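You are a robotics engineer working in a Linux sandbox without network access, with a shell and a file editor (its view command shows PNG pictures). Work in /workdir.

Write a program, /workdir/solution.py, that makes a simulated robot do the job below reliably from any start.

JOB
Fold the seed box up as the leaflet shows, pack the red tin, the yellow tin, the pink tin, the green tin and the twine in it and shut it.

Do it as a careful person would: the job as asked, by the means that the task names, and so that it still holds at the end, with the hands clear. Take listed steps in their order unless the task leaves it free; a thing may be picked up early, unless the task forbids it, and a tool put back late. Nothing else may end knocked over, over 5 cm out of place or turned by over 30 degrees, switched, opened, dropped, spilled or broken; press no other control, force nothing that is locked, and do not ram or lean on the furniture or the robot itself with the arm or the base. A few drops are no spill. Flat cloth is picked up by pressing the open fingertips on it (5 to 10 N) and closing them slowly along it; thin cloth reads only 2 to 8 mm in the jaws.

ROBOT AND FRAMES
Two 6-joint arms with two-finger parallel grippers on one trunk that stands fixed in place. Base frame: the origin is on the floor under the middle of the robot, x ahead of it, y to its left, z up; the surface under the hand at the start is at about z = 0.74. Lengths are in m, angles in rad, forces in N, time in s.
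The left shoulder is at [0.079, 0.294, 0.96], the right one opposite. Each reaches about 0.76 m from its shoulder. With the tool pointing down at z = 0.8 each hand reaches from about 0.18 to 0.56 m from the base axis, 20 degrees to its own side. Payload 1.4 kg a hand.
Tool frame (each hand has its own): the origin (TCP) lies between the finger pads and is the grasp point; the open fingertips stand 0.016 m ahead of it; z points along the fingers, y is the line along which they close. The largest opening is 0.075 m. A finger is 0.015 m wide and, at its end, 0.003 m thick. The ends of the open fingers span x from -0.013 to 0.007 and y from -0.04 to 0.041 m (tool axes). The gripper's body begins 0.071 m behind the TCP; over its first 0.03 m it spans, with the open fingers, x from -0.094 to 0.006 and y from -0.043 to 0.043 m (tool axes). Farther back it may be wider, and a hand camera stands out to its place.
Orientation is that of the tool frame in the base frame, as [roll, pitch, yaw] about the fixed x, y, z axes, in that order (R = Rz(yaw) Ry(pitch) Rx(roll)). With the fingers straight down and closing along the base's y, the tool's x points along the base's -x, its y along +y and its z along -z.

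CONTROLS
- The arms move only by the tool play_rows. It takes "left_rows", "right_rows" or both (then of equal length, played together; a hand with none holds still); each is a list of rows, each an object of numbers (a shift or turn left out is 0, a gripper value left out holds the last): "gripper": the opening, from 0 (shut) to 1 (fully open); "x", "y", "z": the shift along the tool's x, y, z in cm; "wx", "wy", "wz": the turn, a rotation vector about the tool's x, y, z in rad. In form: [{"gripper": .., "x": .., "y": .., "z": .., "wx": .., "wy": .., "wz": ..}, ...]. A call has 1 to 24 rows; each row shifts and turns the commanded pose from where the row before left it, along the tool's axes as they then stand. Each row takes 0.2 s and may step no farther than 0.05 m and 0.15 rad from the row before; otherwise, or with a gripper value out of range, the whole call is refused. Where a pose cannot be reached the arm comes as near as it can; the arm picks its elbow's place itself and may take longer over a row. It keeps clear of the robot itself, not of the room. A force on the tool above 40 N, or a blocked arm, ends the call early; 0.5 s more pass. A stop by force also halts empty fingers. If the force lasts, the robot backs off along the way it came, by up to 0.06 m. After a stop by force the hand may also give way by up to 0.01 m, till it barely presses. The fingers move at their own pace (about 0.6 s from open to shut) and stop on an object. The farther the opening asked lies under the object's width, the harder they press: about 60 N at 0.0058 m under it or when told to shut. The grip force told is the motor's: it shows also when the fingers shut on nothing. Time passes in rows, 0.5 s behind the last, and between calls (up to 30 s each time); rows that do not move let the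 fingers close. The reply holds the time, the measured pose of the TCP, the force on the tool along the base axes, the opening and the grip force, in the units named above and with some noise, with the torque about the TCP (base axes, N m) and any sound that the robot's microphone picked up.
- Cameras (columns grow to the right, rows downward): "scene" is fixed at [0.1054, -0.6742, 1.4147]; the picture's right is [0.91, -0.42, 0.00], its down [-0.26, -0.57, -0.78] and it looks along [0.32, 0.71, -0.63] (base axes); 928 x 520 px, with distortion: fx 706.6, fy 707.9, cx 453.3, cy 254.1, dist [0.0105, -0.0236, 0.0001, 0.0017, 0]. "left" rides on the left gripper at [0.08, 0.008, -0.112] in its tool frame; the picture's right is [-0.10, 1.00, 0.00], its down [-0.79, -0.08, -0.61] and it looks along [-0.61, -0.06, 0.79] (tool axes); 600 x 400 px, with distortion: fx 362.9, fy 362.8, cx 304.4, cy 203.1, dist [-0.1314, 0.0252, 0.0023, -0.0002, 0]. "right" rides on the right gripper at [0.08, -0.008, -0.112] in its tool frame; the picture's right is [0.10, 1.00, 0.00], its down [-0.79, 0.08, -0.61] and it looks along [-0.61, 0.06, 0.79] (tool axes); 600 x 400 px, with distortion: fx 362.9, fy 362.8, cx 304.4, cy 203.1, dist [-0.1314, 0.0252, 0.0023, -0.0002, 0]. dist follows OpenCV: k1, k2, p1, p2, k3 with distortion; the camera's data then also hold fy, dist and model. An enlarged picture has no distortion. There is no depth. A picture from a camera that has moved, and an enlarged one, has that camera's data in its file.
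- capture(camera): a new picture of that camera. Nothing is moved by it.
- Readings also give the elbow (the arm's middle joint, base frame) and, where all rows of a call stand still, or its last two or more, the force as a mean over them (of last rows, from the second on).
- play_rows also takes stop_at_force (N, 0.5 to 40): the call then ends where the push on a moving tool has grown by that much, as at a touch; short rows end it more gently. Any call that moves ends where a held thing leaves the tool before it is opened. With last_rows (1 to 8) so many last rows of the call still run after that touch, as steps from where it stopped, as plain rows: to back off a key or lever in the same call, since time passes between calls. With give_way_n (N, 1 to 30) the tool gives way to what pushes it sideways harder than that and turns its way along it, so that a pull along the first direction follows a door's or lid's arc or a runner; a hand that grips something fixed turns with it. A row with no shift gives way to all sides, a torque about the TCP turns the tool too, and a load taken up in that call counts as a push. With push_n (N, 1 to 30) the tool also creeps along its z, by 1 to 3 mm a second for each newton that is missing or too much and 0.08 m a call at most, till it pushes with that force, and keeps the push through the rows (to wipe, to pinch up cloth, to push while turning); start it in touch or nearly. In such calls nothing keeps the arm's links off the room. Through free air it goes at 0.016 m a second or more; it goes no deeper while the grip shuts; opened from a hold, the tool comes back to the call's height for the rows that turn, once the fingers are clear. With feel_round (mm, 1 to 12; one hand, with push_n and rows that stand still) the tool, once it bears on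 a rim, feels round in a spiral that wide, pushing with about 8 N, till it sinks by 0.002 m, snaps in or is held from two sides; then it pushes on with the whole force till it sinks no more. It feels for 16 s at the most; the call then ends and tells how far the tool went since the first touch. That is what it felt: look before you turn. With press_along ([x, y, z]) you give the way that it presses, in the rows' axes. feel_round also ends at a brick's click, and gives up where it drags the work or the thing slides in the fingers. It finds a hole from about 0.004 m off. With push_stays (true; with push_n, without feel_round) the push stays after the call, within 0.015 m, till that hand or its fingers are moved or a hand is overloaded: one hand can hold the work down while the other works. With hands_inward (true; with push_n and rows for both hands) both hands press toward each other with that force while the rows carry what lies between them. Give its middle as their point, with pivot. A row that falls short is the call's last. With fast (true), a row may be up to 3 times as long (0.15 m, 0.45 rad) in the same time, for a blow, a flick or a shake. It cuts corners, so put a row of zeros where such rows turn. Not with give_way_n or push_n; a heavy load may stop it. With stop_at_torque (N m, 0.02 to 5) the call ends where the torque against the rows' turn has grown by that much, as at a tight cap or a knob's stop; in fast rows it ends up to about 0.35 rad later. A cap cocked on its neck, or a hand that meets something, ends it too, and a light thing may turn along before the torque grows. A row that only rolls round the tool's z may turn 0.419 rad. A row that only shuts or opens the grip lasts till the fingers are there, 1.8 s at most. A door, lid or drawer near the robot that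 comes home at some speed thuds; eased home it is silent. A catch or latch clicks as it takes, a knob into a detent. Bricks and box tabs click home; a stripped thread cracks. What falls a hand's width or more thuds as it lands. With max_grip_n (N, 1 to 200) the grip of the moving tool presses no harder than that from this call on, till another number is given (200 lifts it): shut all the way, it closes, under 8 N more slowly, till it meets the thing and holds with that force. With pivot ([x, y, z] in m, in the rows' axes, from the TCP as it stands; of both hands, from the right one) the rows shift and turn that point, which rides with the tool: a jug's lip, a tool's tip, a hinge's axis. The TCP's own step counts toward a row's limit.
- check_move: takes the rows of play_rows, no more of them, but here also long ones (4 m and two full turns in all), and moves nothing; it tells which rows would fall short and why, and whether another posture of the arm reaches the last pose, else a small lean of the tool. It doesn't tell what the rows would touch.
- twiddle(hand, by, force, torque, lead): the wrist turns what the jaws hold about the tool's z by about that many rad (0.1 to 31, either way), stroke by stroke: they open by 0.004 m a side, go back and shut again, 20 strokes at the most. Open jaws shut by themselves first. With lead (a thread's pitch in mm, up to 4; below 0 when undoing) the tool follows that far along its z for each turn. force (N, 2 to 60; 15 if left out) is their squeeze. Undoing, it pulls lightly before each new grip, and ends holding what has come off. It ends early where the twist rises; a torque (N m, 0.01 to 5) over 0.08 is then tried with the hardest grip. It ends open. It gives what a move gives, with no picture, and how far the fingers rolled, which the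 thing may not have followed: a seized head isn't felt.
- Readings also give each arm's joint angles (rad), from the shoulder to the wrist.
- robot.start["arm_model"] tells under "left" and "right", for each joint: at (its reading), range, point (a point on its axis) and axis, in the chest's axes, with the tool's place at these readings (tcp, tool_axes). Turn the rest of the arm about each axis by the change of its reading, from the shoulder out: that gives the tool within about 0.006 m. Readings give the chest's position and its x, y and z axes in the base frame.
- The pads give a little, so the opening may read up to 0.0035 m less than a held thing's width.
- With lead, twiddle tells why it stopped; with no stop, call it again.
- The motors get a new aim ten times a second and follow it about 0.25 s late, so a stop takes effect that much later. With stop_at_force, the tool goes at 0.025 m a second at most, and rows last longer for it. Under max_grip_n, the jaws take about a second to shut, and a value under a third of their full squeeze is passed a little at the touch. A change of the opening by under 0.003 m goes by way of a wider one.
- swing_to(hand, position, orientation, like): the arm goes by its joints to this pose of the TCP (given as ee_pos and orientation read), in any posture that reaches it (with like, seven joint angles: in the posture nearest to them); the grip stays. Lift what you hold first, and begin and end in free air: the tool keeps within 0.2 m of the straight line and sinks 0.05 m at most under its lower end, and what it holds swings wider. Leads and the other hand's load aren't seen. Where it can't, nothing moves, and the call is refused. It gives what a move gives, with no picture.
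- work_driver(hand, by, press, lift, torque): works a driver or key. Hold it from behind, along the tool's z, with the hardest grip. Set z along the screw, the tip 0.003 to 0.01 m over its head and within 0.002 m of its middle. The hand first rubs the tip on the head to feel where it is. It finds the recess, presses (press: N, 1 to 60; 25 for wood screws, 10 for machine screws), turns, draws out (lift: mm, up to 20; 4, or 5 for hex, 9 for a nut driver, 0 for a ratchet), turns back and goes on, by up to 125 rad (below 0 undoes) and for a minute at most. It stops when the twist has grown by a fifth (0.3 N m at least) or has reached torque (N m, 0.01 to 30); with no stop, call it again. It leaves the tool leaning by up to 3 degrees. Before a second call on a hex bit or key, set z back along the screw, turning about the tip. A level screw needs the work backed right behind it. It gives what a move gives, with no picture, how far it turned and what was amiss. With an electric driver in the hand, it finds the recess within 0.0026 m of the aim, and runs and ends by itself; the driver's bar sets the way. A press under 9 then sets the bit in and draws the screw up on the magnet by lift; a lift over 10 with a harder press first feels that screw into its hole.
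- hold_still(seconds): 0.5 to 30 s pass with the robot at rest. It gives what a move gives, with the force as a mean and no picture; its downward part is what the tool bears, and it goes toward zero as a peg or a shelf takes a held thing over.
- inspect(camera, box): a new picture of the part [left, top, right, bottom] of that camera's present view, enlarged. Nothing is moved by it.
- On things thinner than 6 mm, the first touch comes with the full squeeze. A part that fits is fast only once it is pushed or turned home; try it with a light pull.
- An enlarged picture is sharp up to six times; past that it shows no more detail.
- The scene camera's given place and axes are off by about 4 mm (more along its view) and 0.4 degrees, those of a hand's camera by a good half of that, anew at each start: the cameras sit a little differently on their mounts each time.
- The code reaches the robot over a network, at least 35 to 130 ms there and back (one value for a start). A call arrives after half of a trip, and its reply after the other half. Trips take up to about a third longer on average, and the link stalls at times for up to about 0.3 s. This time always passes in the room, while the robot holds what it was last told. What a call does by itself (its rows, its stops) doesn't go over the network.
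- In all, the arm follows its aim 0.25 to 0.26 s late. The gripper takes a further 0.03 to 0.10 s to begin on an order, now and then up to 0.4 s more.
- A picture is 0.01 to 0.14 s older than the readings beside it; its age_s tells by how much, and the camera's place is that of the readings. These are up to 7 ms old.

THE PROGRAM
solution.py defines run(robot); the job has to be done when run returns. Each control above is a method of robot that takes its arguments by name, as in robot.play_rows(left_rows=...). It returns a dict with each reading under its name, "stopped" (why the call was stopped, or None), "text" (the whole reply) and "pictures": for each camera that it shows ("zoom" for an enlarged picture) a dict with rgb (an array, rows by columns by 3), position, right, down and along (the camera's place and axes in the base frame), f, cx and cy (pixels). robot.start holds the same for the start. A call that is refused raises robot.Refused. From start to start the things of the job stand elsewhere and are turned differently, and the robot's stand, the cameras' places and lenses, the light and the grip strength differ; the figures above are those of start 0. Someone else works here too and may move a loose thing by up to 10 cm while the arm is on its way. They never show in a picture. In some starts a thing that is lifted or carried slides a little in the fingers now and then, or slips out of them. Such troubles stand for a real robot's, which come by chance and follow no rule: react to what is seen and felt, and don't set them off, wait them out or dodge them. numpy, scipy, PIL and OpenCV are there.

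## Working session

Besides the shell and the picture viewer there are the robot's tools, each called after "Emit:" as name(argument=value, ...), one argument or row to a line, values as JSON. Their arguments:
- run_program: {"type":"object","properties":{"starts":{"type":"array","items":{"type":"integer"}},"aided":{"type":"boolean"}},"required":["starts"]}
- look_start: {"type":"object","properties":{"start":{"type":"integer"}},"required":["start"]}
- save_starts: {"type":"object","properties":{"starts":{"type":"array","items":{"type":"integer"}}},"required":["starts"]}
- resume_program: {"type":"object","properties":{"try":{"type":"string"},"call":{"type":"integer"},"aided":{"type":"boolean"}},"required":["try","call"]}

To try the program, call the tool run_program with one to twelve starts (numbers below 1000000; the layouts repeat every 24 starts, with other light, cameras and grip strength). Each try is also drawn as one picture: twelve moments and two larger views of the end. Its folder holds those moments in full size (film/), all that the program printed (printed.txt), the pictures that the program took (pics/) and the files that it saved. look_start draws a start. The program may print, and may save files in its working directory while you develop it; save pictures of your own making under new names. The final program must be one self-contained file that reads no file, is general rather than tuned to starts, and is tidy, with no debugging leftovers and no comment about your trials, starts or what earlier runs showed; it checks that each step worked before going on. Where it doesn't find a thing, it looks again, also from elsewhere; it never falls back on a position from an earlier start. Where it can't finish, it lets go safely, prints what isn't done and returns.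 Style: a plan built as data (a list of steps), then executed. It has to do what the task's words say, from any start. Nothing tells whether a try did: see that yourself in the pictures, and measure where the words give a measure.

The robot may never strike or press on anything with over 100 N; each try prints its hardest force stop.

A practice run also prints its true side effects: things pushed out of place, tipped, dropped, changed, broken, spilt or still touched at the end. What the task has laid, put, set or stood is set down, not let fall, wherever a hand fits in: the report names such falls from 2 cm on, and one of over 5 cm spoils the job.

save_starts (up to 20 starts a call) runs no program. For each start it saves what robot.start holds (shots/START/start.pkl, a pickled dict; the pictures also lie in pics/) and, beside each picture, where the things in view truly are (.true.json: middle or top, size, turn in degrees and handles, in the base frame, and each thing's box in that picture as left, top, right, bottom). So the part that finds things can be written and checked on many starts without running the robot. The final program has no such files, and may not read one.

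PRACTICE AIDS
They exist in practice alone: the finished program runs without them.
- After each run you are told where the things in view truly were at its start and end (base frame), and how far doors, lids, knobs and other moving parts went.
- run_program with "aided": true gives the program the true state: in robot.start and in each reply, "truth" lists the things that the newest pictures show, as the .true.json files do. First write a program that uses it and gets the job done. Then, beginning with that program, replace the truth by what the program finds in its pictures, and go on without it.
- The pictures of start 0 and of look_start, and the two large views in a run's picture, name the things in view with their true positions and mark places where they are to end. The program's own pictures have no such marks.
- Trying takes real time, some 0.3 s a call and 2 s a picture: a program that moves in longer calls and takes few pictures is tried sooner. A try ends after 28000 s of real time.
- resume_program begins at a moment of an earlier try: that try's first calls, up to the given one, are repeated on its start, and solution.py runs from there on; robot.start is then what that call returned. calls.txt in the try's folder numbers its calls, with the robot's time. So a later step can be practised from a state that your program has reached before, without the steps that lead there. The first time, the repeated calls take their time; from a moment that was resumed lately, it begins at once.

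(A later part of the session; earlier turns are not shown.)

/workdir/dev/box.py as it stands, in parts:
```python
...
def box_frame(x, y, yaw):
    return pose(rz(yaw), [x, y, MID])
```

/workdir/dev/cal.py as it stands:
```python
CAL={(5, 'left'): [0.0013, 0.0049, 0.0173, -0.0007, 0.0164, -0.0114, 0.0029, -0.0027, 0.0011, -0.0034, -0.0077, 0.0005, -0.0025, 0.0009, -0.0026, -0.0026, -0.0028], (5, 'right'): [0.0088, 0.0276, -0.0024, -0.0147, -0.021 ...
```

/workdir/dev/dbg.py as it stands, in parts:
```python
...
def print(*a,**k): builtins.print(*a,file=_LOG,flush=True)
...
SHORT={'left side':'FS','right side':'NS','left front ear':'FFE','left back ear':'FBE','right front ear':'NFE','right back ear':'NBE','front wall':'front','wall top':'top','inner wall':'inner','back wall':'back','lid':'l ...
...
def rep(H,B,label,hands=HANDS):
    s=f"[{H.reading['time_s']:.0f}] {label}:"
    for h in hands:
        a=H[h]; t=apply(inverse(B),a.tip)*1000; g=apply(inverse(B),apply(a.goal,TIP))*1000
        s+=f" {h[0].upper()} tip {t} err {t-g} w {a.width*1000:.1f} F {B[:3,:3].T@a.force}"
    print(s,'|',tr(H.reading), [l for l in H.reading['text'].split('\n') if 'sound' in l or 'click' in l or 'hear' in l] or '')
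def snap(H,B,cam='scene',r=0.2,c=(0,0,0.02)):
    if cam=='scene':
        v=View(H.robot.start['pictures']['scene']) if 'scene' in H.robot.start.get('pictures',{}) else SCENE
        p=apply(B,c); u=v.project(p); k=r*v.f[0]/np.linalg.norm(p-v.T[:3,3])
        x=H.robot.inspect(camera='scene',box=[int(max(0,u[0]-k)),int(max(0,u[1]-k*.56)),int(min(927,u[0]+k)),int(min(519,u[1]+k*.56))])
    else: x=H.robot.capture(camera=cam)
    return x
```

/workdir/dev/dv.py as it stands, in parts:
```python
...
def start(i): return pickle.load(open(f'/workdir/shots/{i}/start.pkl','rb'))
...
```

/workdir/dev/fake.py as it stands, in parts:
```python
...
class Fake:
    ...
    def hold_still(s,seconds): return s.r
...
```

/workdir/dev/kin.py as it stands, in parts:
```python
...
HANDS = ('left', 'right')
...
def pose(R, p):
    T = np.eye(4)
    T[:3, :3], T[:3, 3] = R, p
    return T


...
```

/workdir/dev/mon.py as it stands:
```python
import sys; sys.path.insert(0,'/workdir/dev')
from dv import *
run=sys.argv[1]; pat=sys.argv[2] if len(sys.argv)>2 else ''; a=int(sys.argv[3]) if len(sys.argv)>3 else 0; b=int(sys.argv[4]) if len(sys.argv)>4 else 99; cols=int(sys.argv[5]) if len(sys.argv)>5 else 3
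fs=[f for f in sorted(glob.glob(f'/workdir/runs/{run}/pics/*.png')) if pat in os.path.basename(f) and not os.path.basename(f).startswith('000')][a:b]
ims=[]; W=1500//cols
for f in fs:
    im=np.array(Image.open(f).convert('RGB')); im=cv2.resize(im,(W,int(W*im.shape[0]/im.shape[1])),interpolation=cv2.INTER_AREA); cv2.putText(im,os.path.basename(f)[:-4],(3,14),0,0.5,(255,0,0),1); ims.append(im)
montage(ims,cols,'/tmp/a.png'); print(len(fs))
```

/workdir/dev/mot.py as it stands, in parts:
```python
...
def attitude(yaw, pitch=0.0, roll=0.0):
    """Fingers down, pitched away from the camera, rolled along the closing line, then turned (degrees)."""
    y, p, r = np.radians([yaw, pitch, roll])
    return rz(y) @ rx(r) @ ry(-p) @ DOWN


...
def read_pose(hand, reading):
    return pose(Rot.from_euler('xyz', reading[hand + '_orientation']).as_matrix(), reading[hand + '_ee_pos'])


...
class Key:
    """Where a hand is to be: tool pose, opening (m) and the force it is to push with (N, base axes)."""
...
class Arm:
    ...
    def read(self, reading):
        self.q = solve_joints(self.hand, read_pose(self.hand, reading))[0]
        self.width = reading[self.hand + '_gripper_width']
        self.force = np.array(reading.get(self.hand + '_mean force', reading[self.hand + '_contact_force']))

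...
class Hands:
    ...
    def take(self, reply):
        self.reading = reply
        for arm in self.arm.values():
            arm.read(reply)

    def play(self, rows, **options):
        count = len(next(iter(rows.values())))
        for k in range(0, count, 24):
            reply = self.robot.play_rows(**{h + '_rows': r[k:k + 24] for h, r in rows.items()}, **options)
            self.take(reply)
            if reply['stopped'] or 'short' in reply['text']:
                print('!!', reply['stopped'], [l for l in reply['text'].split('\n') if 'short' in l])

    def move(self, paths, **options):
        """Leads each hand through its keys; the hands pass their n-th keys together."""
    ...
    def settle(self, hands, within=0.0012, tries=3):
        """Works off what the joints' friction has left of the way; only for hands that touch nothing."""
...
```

```bash
cd /workdir; head -32 runs/007_start5/log.txt | cut -c1-200 | sed 's/box \[[^]]*\] [-0-9.]* tilt 0//'; echo; head -12 runs/007_start10/log.txt | cut -c1-200| sed 's/box \[[^]]*\] [-0-9.]* tilt 0//'; python3 dev/mon.py 007_start5 left 0 6 3
```

```text
[13] over: L tip [117.7  44.5   4.2] err [-0.3 -0.5 -1.9] w 74.7 F [ 2.7 -1.2  0. ] R tip [-20.1 -65.2   1.4] err [-0.1 -3.2 -0.1] w 0.0 F [ 0.6 -0.8 11.1] |  
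[14] down: L tip [116.3  43.9  -1.1] err [-1.7 -1.1 -0.6] w 75.0 F [-2.9  2.   9.5] |  
[16] pinch: L tip [116.9  43.4  -2.2] err [ 1.4 -1.6 -1.8] w 59.7 F [0.6 0.  8.3] |  back=0.1 front=0.1 
time_s: 16.5
left_ee_pos: [0.4794, 0.0921, 0.7557]
left_orientation: [-3.099, 0.026, 1.423]
left_contact_force: [-0.5, 0.9, 8.1]
left_mean force: [0.61, -0.07, 8.27]
left_torque: [-0.03, -0.09, 0.05]
left_gripper_width: 0.0597
left_finger_force: 2.4
left_joint angles: [0.534, 1.084, 0.0, 1.077, 1.011, 1.531, -1.187]
left_elbow: [0.276, 0.1726, 1.0838]
right_ee_pos: [0.3285, -0.0045, 0.7571]
right_orientation: [2.532, -0.038, 2.978]
right_contact_force: [0.7, -1.9, 10.6]
right_mean force: [0.05, -0.76, 10.35]
right_torque: [0.05, -0.03, -0.04]
right_gripper_width: 0.0
right_finger_force: 42.0
right_joint angles: [0.571, 0.672, 0.0, 2.101, -0.047, 1.11, 0.846]
right_elbow: [0.2148, -0.1976, 1.1677]
left joints allow a turn about the tool's z of: [0.873, -3.316]
chest position: [-0.0001, -0.0, 0.9599]
chest axes: [[1.0, 0.0, 0.0003], [0.0, 1.0, 0.0], [-0.0003, 0.0, 1.0]]
[18] roll 1: L tip [116.1  44.2   1.1] err [ 5.8 -0.8 -0.9] w 56.9 F [ 6.1 -0.8  7.6] |  back=0.1 FS=6.3 lid=-0.1 front=0.1 
[18] roll 5: L tip [115.2  44.4   3.1] err [ 6.4 -0.6 -0.9] w 56.9 F [6.1 0.  7.5] |  back=0.1 FS=11.1 lid=-0.1 front=0.1 
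[20] roll 10: L tip [114.3  44.5   5.6] err [ 5.8 -0.5 -0.8] w 56.4 F [ 5.1 -0.5  6.6] |  back=0.1 FS=16.6 lid=-0.1 front=0.1 
[21] roll 16: L tip [105.3  45.    5.1] err [-2.3 -0.  -4.1] w 35.5 F [3.  0.  4.1] |  back=0.1 FS=1.1 front=0.1 lid=-0.1 
[22] roll 24: L tip [96.3 45.   4.3] err [-0.4 -0.  -4.4] w 15.3 F [ 5.3 -0.1  4.4] |  back=0.1 FS=1.1 front=0.1 lid=-0.1 
[24] opened: L tip [117.3  42.8  17.8] err [ 4.9 -2.2  2.1] w 74.8 F [1.7 1.4 3. ] |  back=0.1 FS=1.1 NBE=0.1 lid=-0.1 front=0.1 
[25] back: L tip [116.4  43.4   4.3] err [-0.1 -1.6  1.3] w 75.1 F [-0.5 -0.6  0.5] |  back=0.1 FS=1.1 NBE=0.1 lid=-0.1 front=0.1 

[10] over: L tip [-126.6   45.6   11.8] err [-0.3  0.6 -0.3] w 60.3 F [-0.3 -0.1 -0.9] R tip [ 27.6 -66.8   0.7] err [-2.4 -4.8 -0.8] w 0.0 F [-0.  -0.5 10.2] |  
[11] table: L tip [-126.8   44.9    3.2] err [-0.5 -0.1  0.5] w 60.3 F [-1.4  0.1  2. ] |  
[13] edge: L tip [-118.9   45.     3.9] err [-0.6 -0.   1.3] w 60.2 F [-3.2  1.1  0.3] |  FBE=0.1 FS=0.1 
[14] a4: L tip [-118.9   45.5    6.6] err [-0.7  0.5  1.1] w 60.2 F [-2.4 -0.5 -3. ] |  back=0.1 NS=2.4 FBE=0.1 FS=0.1 
[14] a8: L tip [-90.4  37.5  18.5] err [27.6 -7.5 10.2] w 60.1 F [ 0.7 -0.1 -2.1] |  back=0.1 NS=1.3 FBE=0.1 FS=0.1 lid=-0.1 
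[15] a13: L tip [-85.7  36.6  23.3] err [31.6 -8.4 11.6] w 60.1 F [-0.9  0.1 -1.8] |  back=0.1 NS=1.3 FBE=0.1 FS=0.1 lid=-0.1 
[16] a20: L tip [-90.7  37.4  25.8] err [25.  -7.6  9.5] w 60.1 F [-0.8  1.  -0.8] |  back=0.1 NS=1.3 FBE=0.1 FS=0.1 lid=-0.1 
[17] a30: L tip [-96.6  39.7  28.5] err [15.6 -5.3  5.8] w 60.1 F [-0.8 -0.5 -1.5] |  back=0.1 NS=1.3 FBE=0.1 FS=0.1 
[18] a45: L tip [-98.1  42.1  33.2] err [ 6.2 -2.9  2.7] w 60.1 F [-0.2 -0.5 -1.6] |  back=0.1 NS=1.3 FBE=0.1 FS=0.1 
[19] 90: L tip [-64.1  43.5  41.5] err [ 3.9 -1.5  1.5] w 60.1 F [-2.5  1.   0.1] |  back=0.1 NS=1.3 FBE=0.1 FS=0.1 
[21] released: L tip [-118.7   42.7   41.1] err [ 3.9 -2.3  3.1] w 60.1 F [ 2.1  0.3 -0.3] |  back=0.1 NS=1.3 FBE=0.1 FS=0.1 
[26] 4s: L tip [-119.5   42.6   40.4] err [ 3.1 -2.4  2.4] w 60.1 F [ 1.7  0.2 -0.6] |  back=0.1 NS=1.3 FBE=0.1 FS=0.1 
6
```

View /tmp/a.png

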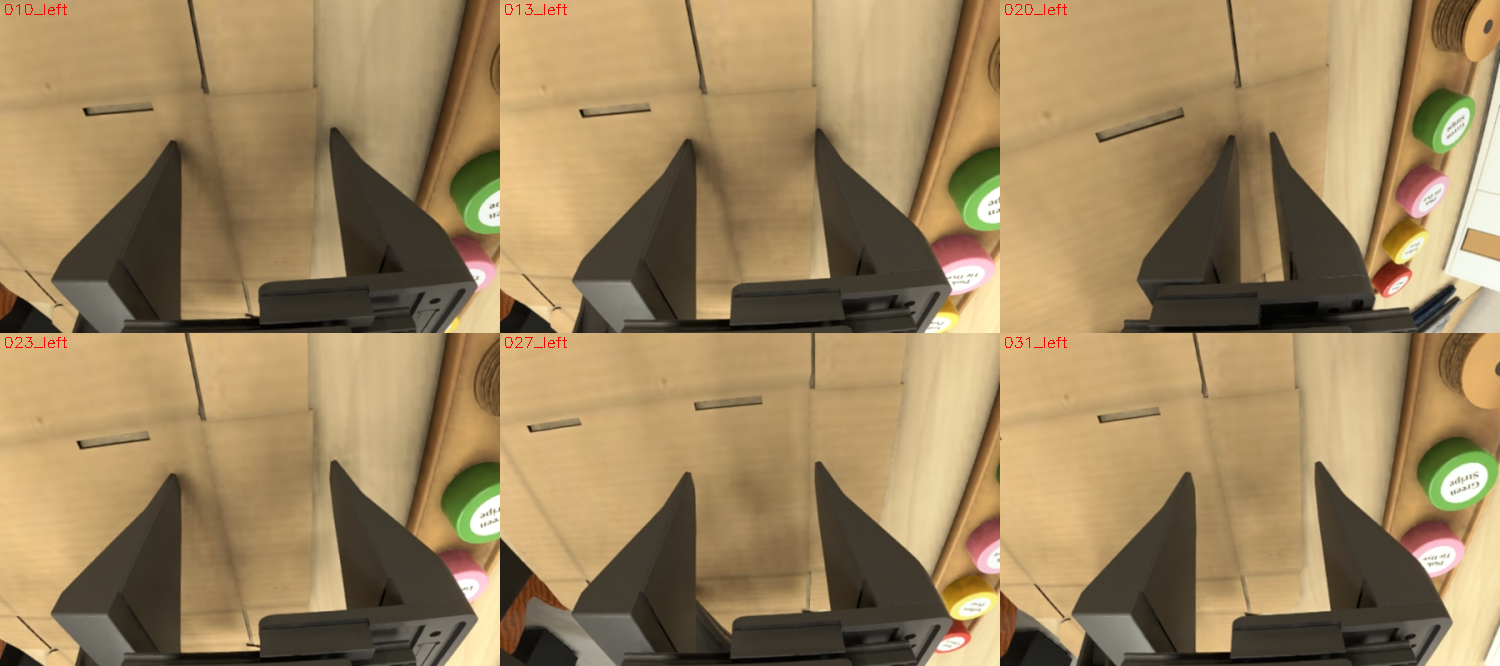

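```bash
cd /workdir/dev; cat >> dbg.py <<'EOF'
def ang(H,name):
    for t in H.reading.get('truth') or []:
        if t['name'].startswith('seed box') and SHORT.get(t['name'][9:])==name: return t['now']
    return -1
EOF
sed -i 's/    return .*join(o for o in out.*/    return " ".join(o for o in out if "=" not in o or abs(float(o.split("=")[1]))>0.55)/' dbg.py
cat > e5.py <<'EOF'
def run(robot):
    H=Hands(robot); n=10 if robot.start['left_ee_pos'][1]>0.18 else 5
    for h in HANDS: H[h].error=np.array(CAL[n,h])
    B=box_frame(.392,.126,np.radians(-19.3)) if n==10 else box_frame(.3577,.0668,np.radians(-7.6))
    def K(u,v,w,yaw,pitch=0,roll=0,f=(0,0,0),pt=(0,0,16),**k):
        R=attitude(yaw,pitch,roll); return Key(B@pose(R,(np.array([u,v,w])-R@np.array(pt))/1000),push=B[:3,:3]@np.array(f,float),**k)
    L=['left']; S=-1 if n==10 else 1; name='NS' if n==10 else 'FS'
    cs=lambda a:(np.cos(np.radians(a)),np.sin(np.radians(a)))
    def P(d,w,lean,pitch,f=(0,0),op=60,**k): return K(S*(96.5+d),30,w,-90,pitch,-S*lean,pt=(5 if pitch>0 else -4 if pitch<0 else 0,S*op/2,16),f=(S*f[0],0,f[1]),**k)
    hold=(-30*S,-62); r0=51.5
    H.move({'right':[K(*hold,60,0,0,35,grip=0,by_joints=True),K(*hold,8,0,0,35),K(*hold,1.5,0,0,35,speed=0.03),K(*hold,1.5,0,0,35,f=(0,0,-18),rest=1)]})
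    V=[(8,0,6),(8,0,9),(8,25,5),(18,25,5),(18,0,3),(18,0,6),(28,0,4)] if n==10 else [(5,30,4),(5,30,7),(12,30,4),(12,30,7),(5,15,6)]
    best=None
    def lift(lean,pitch,push,to):
        Q=lambda *a,**k:P(*a,lean,pitch,**k)
        H.move({'left':[Q(r0+8,40,grip=0.06,by_joints=True),Q(r0+8,15),Q(r0+8,6,speed=.04)]}); H.settle(L)
        H.move({'left':[Q(r0+8,-1.5,speed=0.03,f=(0,-4)),Q(r0,-1.5,speed=0.03,f=(-2,-4)),Q(r0,-1.5,f=(-push,-4),rest=2)]}); rep(H,B,f'lean {lean} pitch {pitch} push {push} edge',L)
        H.move({'left':[Q(r0*cs(a)[0]+1.5*cs(a)[1],r0*cs(a)[1]-1.5-a/6,speed=0.03,f=(-push*min(1,1.25-a/40),0)) for a in to]}); rep(H,B,'  lifted',L)
        return Q
    H.move({'left':[P(r0+8,100,*V[0][:2],grip=0.06,by_joints=True)]})
    for v in V:
        Q=lift(*v,(10,20)); H.take(robot.hold_still(seconds=2)); rep(H,B,'  held',L); a=ang(H,name)
        if a>10 and best is None: best=v
        H.move({'left':[Q(r0,15,speed=.05),Q(r0+12,15,speed=.05)]}); rep(H,B,'  off',L)
    if best is None: return
    Q=lift(*best,(10,20,32,45)); snap(H,B,'left')
    def arc(a,r=40):
        c,s=cs(a); return P(r*c+1.5*s,r*s-1.5*c,0,best[1],speed=.05)
    H.move({'left':[arc(60),arc(75),arc(90)]}); rep(H,B,'90',L); snap(H,B,'left')
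    for top in (120,150,170,None):
        H.move({'left':[P(56,38,0,best[1],speed=.05)]}); rep(H,B,'released',L); 
        H.take(robot.hold_still(seconds=4)); rep(H,B,'4s',L); snap(H,B,'left')
        if top:
            H.move({'left':[P(56,20,0,best[1],speed=.05)]+[arc(a) for a in range(45,top,15)]+[arc(top)]}); rep(H,B,f'to {top}',L); snap(H,B,'left')
            if top==170: H.take(robot.hold_still(seconds=6)); rep(H,B,'held',L)
            for a in range(top-20,59,-20): H.move({'left':[arc(a)]}); rep(H,B,f'back {a}',L)
EOF
./mk kin cam box mot dbg cal e5; python3 fake.py 10 5
```

```text
time 62.79999999999998 calls 44
time 48.19999999999999 calls 33
```

Emit:
run_program(
  starts=[5,10],
  aided=true,
)

```text
start 5: the program ran to its end; ended at 63 s after 41 calls; force stops 0; side effects: swap box is still touched; picture: runs/008_start5/film.png
truly, at the start (base frame, m): seed box middle [0.358, 0.067, 0.741], turned 172.0 degrees; red tin middle [0.574, -0.141, 0.755], turned 143.0 degrees; seed box inside top [0.357, 0.065, 0.743], turned 172.0 degrees; yellow tin middle [0.582, -0.076, 0.755], turned 160.0 degrees; pink tin middle [0.59, -0.01, 0.755], turned 177.0 degrees; green tin middle [0.598, 0.055, 0.755], turned -166.0 degrees; twine middle [0.606, 0.121, 0.756], turned 83.0 degrees; seed box front wall middle [0.371, 0.168, 0.741], turned to -0.0 degrees (shut 90.0, open 0.0); seed box wall top middle [0.375, 0.197, 0.741], turned to -0.0 degrees (shut 90.0, open 0.0); seed box inner wall middle [0.379, 0.225, 0.741], turned to -0.0 degrees (shut 90.0, open 0.0); seed box right front ear middle [0.25, 0.185, 0.741], turned to -0.0 degrees (shut 90.0, open 0.0); red sock middle [0.314, -0.519, 0.767]; seed box left front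 ear middle [0.492, 0.153, 0.741], turned to -0.0 degrees (shut 90.0, open 0.0); seed box right side middle [0.237, 0.083, 0.741], turned to 0.0 degrees (shut 90.0, open 0.0); dark wooden tray middle [0.378, -0.515, 0.76], turned -90.0 degrees; seed box left side middle [0.479, 0.051, 0.741], turned to 0.0 degrees (shut 90.0, open 0.0)
truly, at the end (base frame, m): seed box middle [0.355, 0.069, 0.741], turned 174.0 degrees; red tin middle [0.574, -0.141, 0.755], turned 143.0 degrees; seed box inside top [0.354, 0.068, 0.743], turned 174.0 degrees; yellow tin middle [0.582, -0.076, 0.755], turned 160.0 degrees; pink tin middle [0.59, -0.01, 0.755], turned 177.0 degrees; green tin middle [0.598, 0.055, 0.755], turned -166.0 degrees; twine middle [0.606, 0.121, 0.756], turned 83.0 degrees; seed box back wall middle [0.344, -0.032, 0.741], turned to 0.1 degrees (shut 90.0, open 0.0); seed box left side middle [0.476, 0.056, 0.742], turned to 0.3 degrees (shut 90.0, open 0.0); seed box left front ear middle [0.487, 0.158, 0.742], turned to -0.0 degrees (shut 90.0, open 0.0); seed box right back ear middle [0.222, -0.019, 0.742], turned to 0.1 degrees (shut 90.0, open 0.0); seed box right side middle [0.233, 0.083, 0.742], turned to 0.1 degrees (shut 90.0, open 0.0); seed box lid middle [0.333, -0.129, 0.742], turned to -0.1 degrees (shut 90.0, open 0.0); seed box left back ear middle [0.465, -0.045, 0.742], turned to 0.1 degrees (shut 90.0, open 0.0); wooden tin tray middle [0.59, -0.01, 0.745], turned -97.0 degrees; seed box right lid wing middle [0.222, -0.12, 0.742], turned to 0.0 degrees (shut 90.0, open 0.0)
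truly, parts that move: seed box front wall turns from 90 (shut) to 0 (open) degrees: -0 at the start, -0 to -0 on the way, -0 at the end; seed box wall top turns from 90 (shut) to 0 (open) degrees: -0 at the start, -0 to -0 on the way, -0 at the end; seed box inner wall turns from 90 (shut) to 0 (open) degrees: -0 at the start, -0 to -0 on the way, -0 at the end; seed box right front ear turns from 90 (shut) to 0 (open) degrees: -0 at the start, -0 to -0 on the way, -0 at the end; seed box left front ear turns from 90 (shut) to 0 (open) degrees: -0 at the start, -0 to -0 on the way, -0 at the end; seed box right side turns from 90 (shut) to 0 (open) degrees: 0 at the start, 0 to 0.1 on the way, 0.1 at the end; seed box left side turns from 90 (shut) to 0 (open) degrees: 0 at the start, 0 to 9.3 on the way, 0.3 at the end; seed box back wall turns from 90 (shut) to 0 (open) degrees: 0 at the start, 0 to 0.1 on the way, 0.1 at the end

start 10: the program ran to its end; ended at 74 s after 55 calls; force stops 1, the hardest at 40 N; side effects: swap box is still touched; picture: runs/008_start10/film.png
truly, at the start (base frame, m): seed box middle [0.392, 0.126, 0.741], turned 161.0 degrees; red tin middle [0.635, 0.097, 0.755], turned -31.0 degrees; seed box inside top [0.391, 0.125, 0.743], turned 161.0 degrees; yellow tin middle [0.634, 0.031, 0.755], turned -14.0 degrees; pink tin middle [0.633, -0.035, 0.755], turned 3.0 degrees; green tin middle [0.633, -0.101, 0.755], turned 20.0 degrees; twine middle [0.632, -0.167, 0.756], turned -91.0 degrees; seed box lid flap middle [0.296, -0.149, 0.741], turned to 0.0 degrees (shut 90.0, open 0.0); seed box right side middle [0.277, 0.167, 0.741], turned to 0.0 degrees (shut 90.0, open 0.0); seed box lid middle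 [0.326, -0.062, 0.741], turned to 0.0 degrees (shut 90.0, open 0.0); seed box right front ear middle [0.311, 0.263, 0.741], turned to -0.0 degrees (shut 90.0, open 0.0); seed box front wall middle [0.426, 0.223, 0.741], turned to -0.0 degrees (shut 90.0, open 0.0); seed box wall top middle [0.435, 0.25, 0.741], turned to -0.0 degrees (shut 90.0, open 0.0); seed box inner wall middle [0.445, 0.277, 0.741], turned to -0.0 degrees (shut 90.0, open 0.0); hand towel middle [0.39, -0.267, 0.76]; seed box left lid wing middle [0.43, -0.102, 0.741], turned to 0.0 degrees (shut 90.0, open 0.0)
truly, at the end (base frame, m): seed box middle [0.405, 0.121, 0.741], turned 156.0 degrees; red tin middle [0.635, 0.097, 0.755], turned -31.0 degrees; seed box inside top [0.404, 0.12, 0.743], turned 156.0 degrees; yellow tin middle [0.634, 0.031, 0.755], turned -14.0 degrees; pink tin middle [0.633, -0.035, 0.755], turned 3.0 degrees; green tin middle [0.633, -0.101, 0.755], turned 20.0 degrees; twine middle [0.632, -0.167, 0.756], turned -91.0 degrees; seed box back wall middle [0.363, 0.028, 0.742], turned to 0.1 degrees (shut 90.0, open 0.0); seed box left back ear middle [0.475, -0.021, 0.742], turned to 0.1 degrees (shut 90.0, open 0.0); seed box left side middle [0.516, 0.072, 0.742], turned to 0.2 degrees (shut 90.0, open 0.0); seed box lid middle [0.323, -0.061, 0.742], turned to -0.1 degrees (shut 90.0, open 0.0); seed box left lid wing middle [0.424, -0.109, 0.742], turned to 0.1 degrees (shut 90.0, open 0.0); seed box right back ear middle [0.252, 0.078, 0.742], turned to 0.1 degrees (shut 90.0, open 0.0); seed box right side middle [0.293, 0.171, 0.742], turned to 0.0 degrees (shut 90.0, open 0.0); seed box front wall middle [0.446, 0.215, 0.742], turned to 0.0 degrees (shut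 90.0, open 0.0); seed box right lid wing middle [0.22, -0.018, 0.742], turned to -0.0 degrees (shut 90.0, open 0.0)
truly, parts that move: seed box lid flap turns from 90 (shut) to 0 (open) degrees: 0 at the start, 0 to 0 on the way, 0 at the end; seed box right side turns from 90 (shut) to 0 (open) degrees: 0 at the start, 0 to 0.3 on the way, 0 at the end; seed box lid turns from 90 (shut) to 0 (open) degrees: 0 at the start, -0.1 to 0 on the way, -0.1 at the end; seed box right front ear turns from 90 (shut) to 0 (open) degrees: -0 at the start, -0 to -0 on the way, 0 at the end; seed box front wall turns from 90 (shut) to 0 (open) degrees: -0 at the start, -0 to -0 on the way, 0 at the end; seed box wall top turns from 90 (shut) to 0 (open) degrees: -0 at the start, -0 to -0 on the way, -0 at the end; seed box inner wall turns from 90 (shut) to 0 (open) degrees: -0 at the start, -0 to -0 on the way, -0 at the end; seed box left lid wing turns from 90 (shut) to 0 (open) degrees: 0 at the start, 0 to 0.1 on the way, 0.1 at the end
```

```bash
cd /workdir; for s in 5 10; do cat runs/008_start$s/log.txt | cut -c1-200 | sed 's/box \[[^]]*\] [-0-9.]* tilt 0//'; echo; done
```

```text
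[16] lean 5 pitch 30 push 4 edge: L tip [119.6  26.8   2.5] err [ 1.3  1.2 -1.1] w 60.0 F [3.6 0.2 3.4] |  
[17]   lifted: L tip [113.8  27.2  10.1] err [-1.9  1.6 -7.8] w 60.6 F [ 6.2  0.6 -1.9] |  FS=6.5 
[20]   held: L tip [113.7  27.2  10.2] err [-2.   1.6 -7.7] w 60.1 F [ 5.3  0.6 -2.5] |  FS=6.6 
[21]   off: L tip [128.8  25.9  19.5] err [-1.6  0.2 -0.6] w 60.0 F [-4.9 -0.4  1.1] |  
[26] lean 5 pitch 30 push 7 edge: L tip [118.8  25.4   2.6] err [ 0.5 -0.3 -1. ] w 60.6 F [ 7.3 -0.8  5.2] |  
[27]   lifted: L tip [112.8  25.6   8.8] err [-3.  -0.  -9.1] w 60.5 F [ 7.   0.4 -2.5] |  FS=5.0 
[30]   held: L tip [112.3  25.9   8.6] err [-3.4  0.2 -9.3] w 60.5 F [ 7.5  0.2 -2.1] |  FS=5.0 
[31]   off: L tip [130.2  24.4  15.5] err [-0.1 -1.3 -4.6] w 59.9 F [-4.   0.8 -0.3] |  FS=0.7 
[37] lean 12 pitch 30 push 4 edge: L tip [119.9  23.9   7.1] err [ 0.7 -1.7 -0.1] w 60.4 F [ 6.  -1.1  4.2] |  FS=0.7 
[38]   lifted: L tip [115.3  25.1  14.9] err [-1.3 -0.6 -6.6] w 60.4 F [ 3.8 -0.5 -2.6] |  FS=7.3 
[41]   held: L tip [96.  28.4 17.9] err [-20.6   2.7  -3.5] w 59.8 F [ 5.6 -0.2 -2.4] |  
[42]   off: L tip [130.2  23.5  25.1] err [-1.  -2.2  1.5] w 59.8 F [-8.   1.2  0.5] |  
[47] lean 12 pitch 30 push 7 edge: L tip [113.7  25.2   7.3] err [-5.4 -0.4  0.1] w 60.4 F [ 4.2 -0.5  5.3] |  
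[48]   lifted: L tip [114.2  25.5  11.6] err [-2.4 -0.1 -9.9] w 60.6 F [ 7.2  0.7 -1.6] |  FS=3.8 
[51]   held: L tip [113.9  25.9  11.4] err [ -2.7   0.2 -10.1] w 60.6 F [ 7.6  0.  -1.8] |  FS=3.8 
[52]   off: L tip [131.   26.9  18.4] err [-0.2  1.2 -5.3] w 59.8 F [-6.8 -0.3  0.4] |  FS=1.0 
[58] lean 5 pitch 15 push 6 edge: L tip [114.2  26.1   2.1] err [-4.   1.  -0.3] w 60.4 F [ 7.9 -1.4  3.5] |  FS=0.9 
[59]   lifted: L tip [110.9  28.4  10.9] err [-4.8  3.2 -5.7] w 60.6 F [ 4.4  1.8 -3.3] |  FS=9.3 
[62]   held: L tip [110.6  28.5  11.3] err [-5.1  3.4 -5.3] w 60.3 F [ 6.4  0.3 -3.2] |  FS=9.3 
[63]   off: L tip [128.  26.  24.] err [-2.3  0.9  5.1] w 59.9 F [-4.1  1.3  1. ] |  

[14] lean 8 pitch 0 push 6 edge: L tip [-117.7   28.7    4.4] err [ 0.6 -1.3  1.7] w 60.2 F [-4.6  0.7  1.4] |  
[15]   lifted: L tip [-73.6  16.7  34.8] err [ 42.1 -13.3  17.9] w 60.2 F [ 0.9 -0.7 -1.1] |  
[18]   held: L tip [-73.4  16.7  34.9] err [ 42.3 -13.3  18. ] w 60.2 F [ 0.3 -0.5 -0.7] |  
[19]   off: L tip [-127.9   28.6   23.2] err [ 2.4 -1.4  4. ] w 60.2 F [ 1.6 -0.4 -0.8] |  
[23] lean 8 pitch 0 push 9 edge: L tip [-103.3   25.4    7.2] err [14.9 -4.6  4.5] w 60.5 F [-5.7  0.9  1.5] |  
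[25]   lifted: L tip [-47.9  14.5  46. ] err [ 67.8 -15.5  29. ] w 60.3 F [ 1.7 -0.4 -2.7] |  
[27]   held: L tip [-47.9  14.6  46. ] err [ 67.8 -15.4  29. ] w 60.3 F [ 0.8 -0.6 -0.9] |  
[28]   off: L tip [-123.8   28.3   22.8] err [ 6.5 -1.7  3.6] w 60.3 F [ 1.4 -0.4 -1. ] |  
!! stopped in row 3 (left hand): the force on the tool passed its limit at 40 N (the readings are from after the stop); the commanded pose is now the measured one []
[32] lean 8 pitch 25 push 5 edge: L tip [-132.9   25.     5.3] err [-14.3  -0.4   0.5] w 60.3 F [-0.7 -0.7  2.7] |  
[34]   lifted: L tip [-127.4   23.7   23.7] err [-11.4  -1.8   4.7] w 60.3 F [ 0.1 -0.3 -2.2] |  
[36]   held: L tip [-127.4   23.3   23.7] err [-11.4  -2.1   4.7] w 60.3 F [ 0.  -0.1 -1.2] |  
[37]   off: L tip [-177.7   20.4   21.7] err [-47.2  -5.1   0.5] w 60.3 F [ 1.8  0.9 -0.3] |  
!! None ["left hand out of reach, approached as far as the arm can: row 3 (row 3: the arm would meet the robot's body; short by 0.02 m and 0.017 rad)"]
!! None ["left hand out of reach, approached as far as the arm can: row 1 (row 1: the arm would meet the robot's body; short by 0.008 m and 0.017 rad)"]
!! None ["left hand out of reach, approached as far as the arm can: row 1 (row 1: the arm would meet the robot's body; short by 0.005 m and 0.017 rad)"]
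!! None ["left hand out of reach, approached as far as the arm can: row 1 (row 1: the arm would meet the robot's body; short by 0.02 m and 0.052 rad)"]
[42] lean 18 pitch 25 push 5 edge: L tip [-174.8   22.1   42.3] err [-54.7  -3.3  32.5] w 60.3 F [ 0.3  0.2 -0.2] |  
[43]   lifted: L tip [-160.5   21.6   56.7] err [-43.   -3.9  32.7] w 60.3 F [-0.4  0.5 -1.7] |  
[46]   held: L tip [-160.3   21.6   56.9] err [-42.8  -3.9  32.9] w 60.3 F [ 0.1 -0.1 -1.2] |  
!! None ["left hand out of reach, approached as far as the arm can: row 1 (row 1: the arm would meet the robot's body; short by 0.013 m and 0.035 rad)"]
[46]   off: L tip [-187.8   18.5   58. ] err [-55.7  -6.9  31.7] w 60.3 F [ 2.6  0.4 -0.5] |  
!! None ["left hand out of reach, approached as far as the arm can: row 5 (row 5: the arm would meet the robot's body; short by 0.024 m and 0.017 rad)"]
!! None ["left hand out of reach, approached as far as the arm can: row 1 (row 1: the arm would meet the robot's body; short by 0.003 m and 0.0 rad)"]
[51] lean 18 pitch 0 push 3 edge: L tip [-179.    28.8   70.2] err [-59.5  -1.2  62.4] w 60.3 F [0.9 1.3 1.9] |  
[52]   lifted: L tip [-164.1   31.4   82.2] err [-47.2   1.4  60.1] w 60.3 F [-1.5  0.9 -1.4] |  
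[55]   held: L tip [-163.6   31.4   82.3] err [-46.8   1.4  60.3] w 60.3 F [-0.3 -0.2 -0.9] |  
[56]   off: L tip [-196.    36.    87.2] err [-64.6   6.   62.9] w 60.3 F [ 1.2 -0.2 -0.2] |  
!! None ["left hand out of reach, approached as far as the arm can: row 2 (row 2: the arm would meet the robot's body; short by 0.005 m and 0.0 rad)"]
!! None ["left hand out of reach, approached as far as the arm can: row 1 (row 1: the arm would meet the robot's body; short by 0.008 m and 0.017 rad)"]
[60] lean 18 pitch 0 push 6 edge: L tip [-197.7   35.8   86.3] err [-78.3   5.8  78.5] w 60.3 F [-0.5  2.1  1.1] |  
[61]   lifted: L tip [-186.4   37.3   97.6] err [-69.6   7.3  75.6] w 60.3 F [ 0.3 -1.1 -1.3] |  
[64]   held: L tip [-186.2   37.2   97.7] err [-69.3   7.2  75.6] w 60.3 F [-0.1 -0.5 -1.3] |  
!! None ["left hand out of reach, approached as far as the arm can: row 1 (row 1: the arm would meet the robot's body; short by 0.02 m and 0.052 rad)"]
[65]   off: L tip [-207.    40.6  104. ] err [-75.5  10.6  79.8] w 60.3 F [ 2.2 -0.5 -0.8] |  
!! None ["left hand out of reach, approached as far as the arm can: row 3 (row 3: the arm would meet the robot's body; short by 0.005 m and 0.0 rad)"]
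!! None ["left hand out of reach, approached as far as the arm can: row 1 (row 1: the arm would meet the robot's body; short by 0.013 m and 0.035 rad)"]
[69] lean 28 pitch 0 push 4 edge: L tip [-209.5   38.3  107.3] err [-88.    8.3  94.7] w 60.3 F [2.4 0.4 0.6] |  
[70]   lifted: L tip [-186.3   37.8  120.2] err [-67.3   7.8  93.3] w 60.3 F [-0.3 -1.5 -1.5] |  
[73]   held: L tip [-186.1   37.6  120.2] err [-67.2   7.6  93.4] w 60.3 F [-1.  -0.3 -0.9] |  
[74]   off: L tip [-223.2   45.7  130.7] err [-89.7  15.7 101.6] w 60.3 F [2.7 1.4 0.7] |  
```

```bash
cd /workdir/dev; python3 - <<'EOF'
s=open('mot.py').read()
s=s.replace("""            if reply['stopped'] or 'short' in reply['text']:
""","""            if reply['stopped']:
                for arm in self.arm.values():
                    arm.sent, arm.aim, arm.push = read_pose(arm.hand, reply), arm.q.copy(), np.zeros(3)
            if reply['stopped'] or 'short' in reply['text']:
""")
open('mot.py','w').write(s)
EOF
cat > e6.py <<'EOF'
def run(robot):
    H=Hands(robot); n=10 if robot.start['left_ee_pos'][1]>0.18 else 5
    for h in HANDS: H[h].error=np.array(CAL[n,h])
    B=box_frame(.392,.126,np.radians(-19.3)) if n==10 else box_frame(.3577,.0668,np.radians(-7.6))
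    def K(u,v,w,yaw,pitch=0,roll=0,f=(0,0,0),pt=(0,0,16),**k):
        R=attitude(yaw,pitch,roll); return Key(B@pose(R,(np.array([u,v,w])-R@np.array(pt))/1000),push=B[:3,:3]@np.array(f,float),**k)
    L=['left']; S=-1 if n==10 else 1; name='NS' if n==10 else 'FS'
    cs=lambda a:(np.cos(np.radians(a)),np.sin(np.radians(a)))
    def P(d,w,lean=0,f=(0,0),op=60,**k): return K(S*(96.5+d),30,w,-90,0,S*lean,pt=(0,S*op/2,16),f=(S*f[0],0,f[1]),**k)
    def Q(d,w,roll,op,f=0,**k): return K(S*(96.5+d),30,w,-90,0,S*roll,pt=(0,-S*op/2,16),f=(0,0,-f),**k)
    hold=(-30*S,-62); r0=51.5
    H.move({'right':[K(*hold,60,0,0,35,grip=0,by_joints=True),K(*hold,8,0,0,35),K(*hold,1.5,0,0,35,speed=0.03),K(*hold,1.5,0,0,35,f=(0,0,-8),rest=1)],'left':[Q(-18,100,-3,75,grip=0.075,by_joints=True)]})
    for F,N in [(7,15),(11,20),(16,25)]:
        H.move({'left':[Q(-18,20,-3,75),Q(-18,8,-3,75,speed=.04)]}); H.settle(L); rep(H,B,f'F {F} N {N} over',L)
        H.move({'left':[Q(-18,1.5,-2.5,75,f=10,speed=.02,rest=1)]}); rep(H,B,'down',L)
        H.move({'left':[Q(-18,1.5,-2.5,70,f=10,grip=0,rest=4)]},max_grip_n=4); rep(H,B,'pinch',L); print(H.reading['left_finger_force'])
        op=H['left'].width*1000; d=r0-op
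        H.move({'left':[Q(d,1.5,1,op,f=N,speed=.04,rest=1)]}); rep(H,B,'load',L)
        H.move({'left':[Q(d,1.5,1,op,f=N,speed=.04,rest=1)]},max_grip_n=F); rep(H,B,'firm',L);  print(H.reading['left_finger_force'])
        for b in (7,14,21,28,35):
            H.move({'left':[Q(d,1.5,b,op,f=N,speed=.05)]}); rep(H,B,f'roll {b}',L)
            if ang(H,name)<3: break
        snap(H,B,'left')
        H.move({'left':[Q(d,1.5,b,op,f=4,grip=.075,rest=2)]},max_grip_n=200); rep(H,B,'opened',L)
        H.move({'left':[Q(-12,1.5,0,75,f=1)]}); rep(H,B,'back',L); snap(H,B,'left')
        if ang(H,name)>6: break
    else: return
    a0=ang(H,name); h=r0*cs(a0)[1]
    H.move({'left':[P(r0+6,2,op=75),P(r0*cs(a0)[0],2,op=75,f=(-2,0),speed=.03),P(r0*.82,r0*.57-h,op=75,f=(-3,2),speed=.03),P(r0*.64,r0*.77-h,op=75,f=(-2,2),speed=.03)]}); rep(H,B,'50',L)
    def arc(a,r=40):
        c,s=cs(a); return P(r*c+1.5*s,r*s-1.5*c,op=75,speed=.05)
    H.move({'left':[arc(60),arc(75),arc(90)]}); rep(H,B,'90',L); snap(H,B,'left')
    for top in (120,150,170,None):
        H.move({'left':[P(50,38,op=75,speed=.05)]}); rep(H,B,'released',L); 
        H.take(robot.hold_still(seconds=4)); rep(H,B,'4s',L); snap(H,B,'left')
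        if top:
            H.move({'left':[P(50,25,op=75,speed=.05)]+[arc(a) for a in range(60,top,15)]+[arc(top)]}); rep(H,B,f'to {top}',L); snap(H,B,'left')
            if top==170: H.take(robot.hold_still(seconds=6)); rep(H,B,'held',L)
            for a in range(top-20,59,-20): H.move({'left':[arc(a)]}); rep(H,B,f'back {a}',L)
EOF
./mk kin cam box mot dbg cal e6; python3 fake.py 10 5
cat > lg <<'EOF'
#!/bin/bash
# lg RUN starts...
r=$1; shift; for s in "$@"; do echo "== $s"; cat /workdir/runs/${r}_start$s/log.txt | cut -c1-220 | sed 's/box \[[^]]*\] [-0-9.]* tilt 0 \?//'; done
EOF
chmod +x lg
```

```text
time 39.400000000000006 calls 31
time 40.800000000000004 calls 32
```

Emit:
run_program(
  starts=[5,10],
  aided=true,
)

```text
start 5: the program ran to its end; ended at 105 s after 77 calls; force stops 0; side effects: swap box is still touched; picture: runs/009_start5/film.png
truly, at the start (base frame, m): seed box middle [0.358, 0.067, 0.741], turned 172.0 degrees; red tin middle [0.574, -0.141, 0.755], turned 143.0 degrees; seed box inside top [0.357, 0.065, 0.743], turned 172.0 degrees; yellow tin middle [0.582, -0.076, 0.755], turned 160.0 degrees; pink tin middle [0.59, -0.01, 0.755], turned 177.0 degrees; green tin middle [0.598, 0.055, 0.755], turned -166.0 degrees; twine middle [0.606, 0.121, 0.756], turned 83.0 degrees; seed box front wall middle [0.371, 0.168, 0.741], turned to -0.0 degrees (shut 90.0, open 0.0); seed box wall top middle [0.375, 0.197, 0.741], turned to -0.0 degrees (shut 90.0, open 0.0); seed box inner wall middle [0.379, 0.225, 0.741], turned to -0.0 degrees (shut 90.0, open 0.0); seed box right front ear middle [0.25, 0.185, 0.741], turned to -0.0 degrees (shut 90.0, open 0.0); red sock middle [0.314, -0.519, 0.767];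 seed box left front ear middle [0.492, 0.153, 0.741], turned to -0.0 degrees (shut 90.0, open 0.0); seed box right side middle [0.237, 0.083, 0.741], turned to 0.0 degrees (shut 90.0, open 0.0); dark wooden tray middle [0.378, -0.515, 0.76], turned -90.0 degrees; seed box left side middle [0.479, 0.051, 0.741], turned to 0.0 degrees (shut 90.0, open 0.0)
truly, at the end (base frame, m): seed box middle [0.323, 0.068, 0.741], turned 178.0 degrees; red tin middle [0.574, -0.141, 0.755], turned 143.0 degrees; seed box inside top [0.323, 0.066, 0.743], turned 178.0 degrees; yellow tin middle [0.582, -0.076, 0.755], turned 160.0 degrees; pink tin middle [0.59, -0.01, 0.755], turned 177.0 degrees; green tin middle [0.598, 0.055, 0.755], turned -166.0 degrees; twine middle [0.606, 0.121, 0.756], turned 83.0 degrees; seed box back wall middle [0.319, -0.034, 0.741], turned to 0.0 degrees (shut 90.0, open 0.0); seed box left side middle [0.445, 0.063, 0.747], turned to 12.6 degrees (shut 90.0, open 0.0); seed box left front ear middle [0.449, 0.166, 0.747], turned to 0.4 degrees (shut 90.0, open 0.0); seed box right back ear middle [0.197, -0.029, 0.742], turned to 0.2 degrees (shut 90.0, open 0.0); seed box left back ear middle [0.44, -0.038, 0.747], turned to 0.1 degrees (shut 90.0, open 0.0); seed box lid middle [0.315, -0.131, 0.741], turned to -0.0 degrees (shut 90.0, open 0.0); seed box right side middle [0.201, 0.073, 0.742], turned to 0.1 degrees (shut 90.0, open 0.0); wooden tin tray middle [0.59, -0.01, 0.745], turned -97.0 degrees; seed box front wall middle [0.327, 0.17, 0.742], turned to 0.0 degrees (shut 90.0, open 0.0)
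truly, parts that move: seed box front wall turns from 90 (shut) to 0 (open) degrees: -0 at the start, -0 to 0.5 on the way, 0 at the end; seed box wall top turns from 90 (shut) to 0 (open) degrees: -0 at the start, -0 to -0 on the way, -0 at the end; seed box inner wall turns from 90 (shut) to 0 (open) degrees: -0 at the start, -0.1 to -0 on the way, -0.1 at the end; seed box right front ear turns from 90 (shut) to 0 (open) degrees: -0 at the start, -0 to -0 on the way, -0 at the end; seed box left front ear turns from 90 (shut) to 0 (open) degrees: -0 at the start, -0 to 0.4 on the way, 0.4 at the end; seed box right side turns from 90 (shut) to 0 (open) degrees: 0 at the start, 0 to 0.1 on the way, 0.1 at the end; seed box left side turns from 90 (shut) to 0 (open) degrees: 0 at the start, 0 to 31.9 on the way, 12.6 at the end; seed box back wall turns from 90 (shut) to 0 (open) degrees: 0 at the start, 0 to 0.1 on the way, 0 at the end

start 10: the program ran to its end; ended at 107 s after 78 calls; force stops 0; side effects: swap box is still touched; picture: runs/009_start10/film.png
truly, at the start (base frame, m): seed box middle [0.392, 0.126, 0.741], turned 161.0 degrees; red tin middle [0.635, 0.097, 0.755], turned -31.0 degrees; seed box inside top [0.391, 0.125, 0.743], turned 161.0 degrees; yellow tin middle [0.634, 0.031, 0.755], turned -14.0 degrees; pink tin middle [0.633, -0.035, 0.755], turned 3.0 degrees; green tin middle [0.633, -0.101, 0.755], turned 20.0 degrees; twine middle [0.632, -0.167, 0.756], turned -91.0 degrees; seed box lid flap middle [0.296, -0.149, 0.741], turned to 0.0 degrees (shut 90.0, open 0.0); seed box right side middle [0.277, 0.167, 0.741], turned to 0.0 degrees (shut 90.0, open 0.0); seed box lid middle [0.326, -0.062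, 0.741], turned to 0.0 degrees (shut 90.0, open 0.0); seed box right front ear middle [0.311, 0.263, 0.741], turned to -0.0 degrees (shut 90.0, open 0.0); seed box front wall middle [0.426, 0.223, 0.741], turned to -0.0 degrees (shut 90.0, open 0.0); seed box wall top middle [0.435, 0.25, 0.741], turned to -0.0 degrees (shut 90.0, open 0.0); seed box inner wall middle [0.445, 0.277, 0.741], turned to -0.0 degrees (shut 90.0, open 0.0); hand towel middle [0.39, -0.267, 0.76]; seed box left lid wing middle [0.43, -0.102, 0.741], turned to 0.0 degrees (shut 90.0, open 0.0)
truly, at the end (base frame, m): seed box middle [0.397, 0.127, 0.741], turned 159.0 degrees; red tin middle [0.635, 0.097, 0.755], turned -31.0 degrees; seed box inside top [0.396, 0.126, 0.743], turned 159.0 degrees; yellow tin middle [0.634, 0.031, 0.755], turned -14.0 degrees; pink tin middle [0.633, -0.035, 0.755], turned 3.0 degrees; green tin middle [0.633, -0.101, 0.755], turned 20.0 degrees; twine middle [0.632, -0.167, 0.756], turned -91.0 degrees; seed box back wall middle [0.36, 0.032, 0.741], turned to 0.0 degrees (shut 90.0, open 0.0); seed box right side middle [0.285, 0.172, 0.75], turned to 18.8 degrees (shut 90.0, open 0.0); seed box right front ear middle [0.322, 0.267, 0.75], turned to 0.0 degrees (shut 90.0, open 0.0); seed box left back ear middle [0.473, -0.012, 0.742], turned to 1.1 degrees (shut 90.0, open 0.0); seed box left side middle [0.511, 0.083, 0.741], turned to 0.0 degrees (shut 90.0, open 0.0); seed box lid middle [0.324, -0.058, 0.742], turned to -0.0 degrees (shut 90.0, open 0.0); seed box right back ear middle [0.248, 0.077, 0.75], turned to 0.1 degrees (shut 90.0, open 0.0); seed box front wall middle [0.435, 0.223, 0.742], turned to 0.0 degrees (shut 90.0, open 0.0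); seed box left lid wing middle [0.427, -0.102, 0.742], turned to 0.0 degrees (shut 90.0, open 0.0)
truly, parts that move: seed box lid flap turns from 90 (shut) to 0 (open) degrees: 0 at the start, 0 to 0 on the way, 0 at the end; seed box right side turns from 90 (shut) to 0 (open) degrees: 0 at the start, 0 to 45.6 on the way, 18.8 at the end; seed box lid turns from 90 (shut) to 0 (open) degrees: 0 at the start, -0.1 to 0 on the way, -0 at the end; seed box right front ear turns from 90 (shut) to 0 (open) degrees: -0 at the start, -0 to 0.1 on the way, 0 at the end; seed box front wall turns from 90 (shut) to 0 (open) degrees: -0 at the start, -0 to 0.2 on the way, 0 at the end; seed box wall top turns from 90 (shut) to 0 (open) degrees: -0 at the start, -0 to -0 on the way, -0 at the end; seed box inner wall turns from 90 (shut) to 0 (open) degrees: -0 at the start, -0 to -0 on the way, -0 at the end; seed box left lid wing turns from 90 (shut) to 0 (open) degrees: 0 at the start, 0 to 0 on the way, 0 at the end
```

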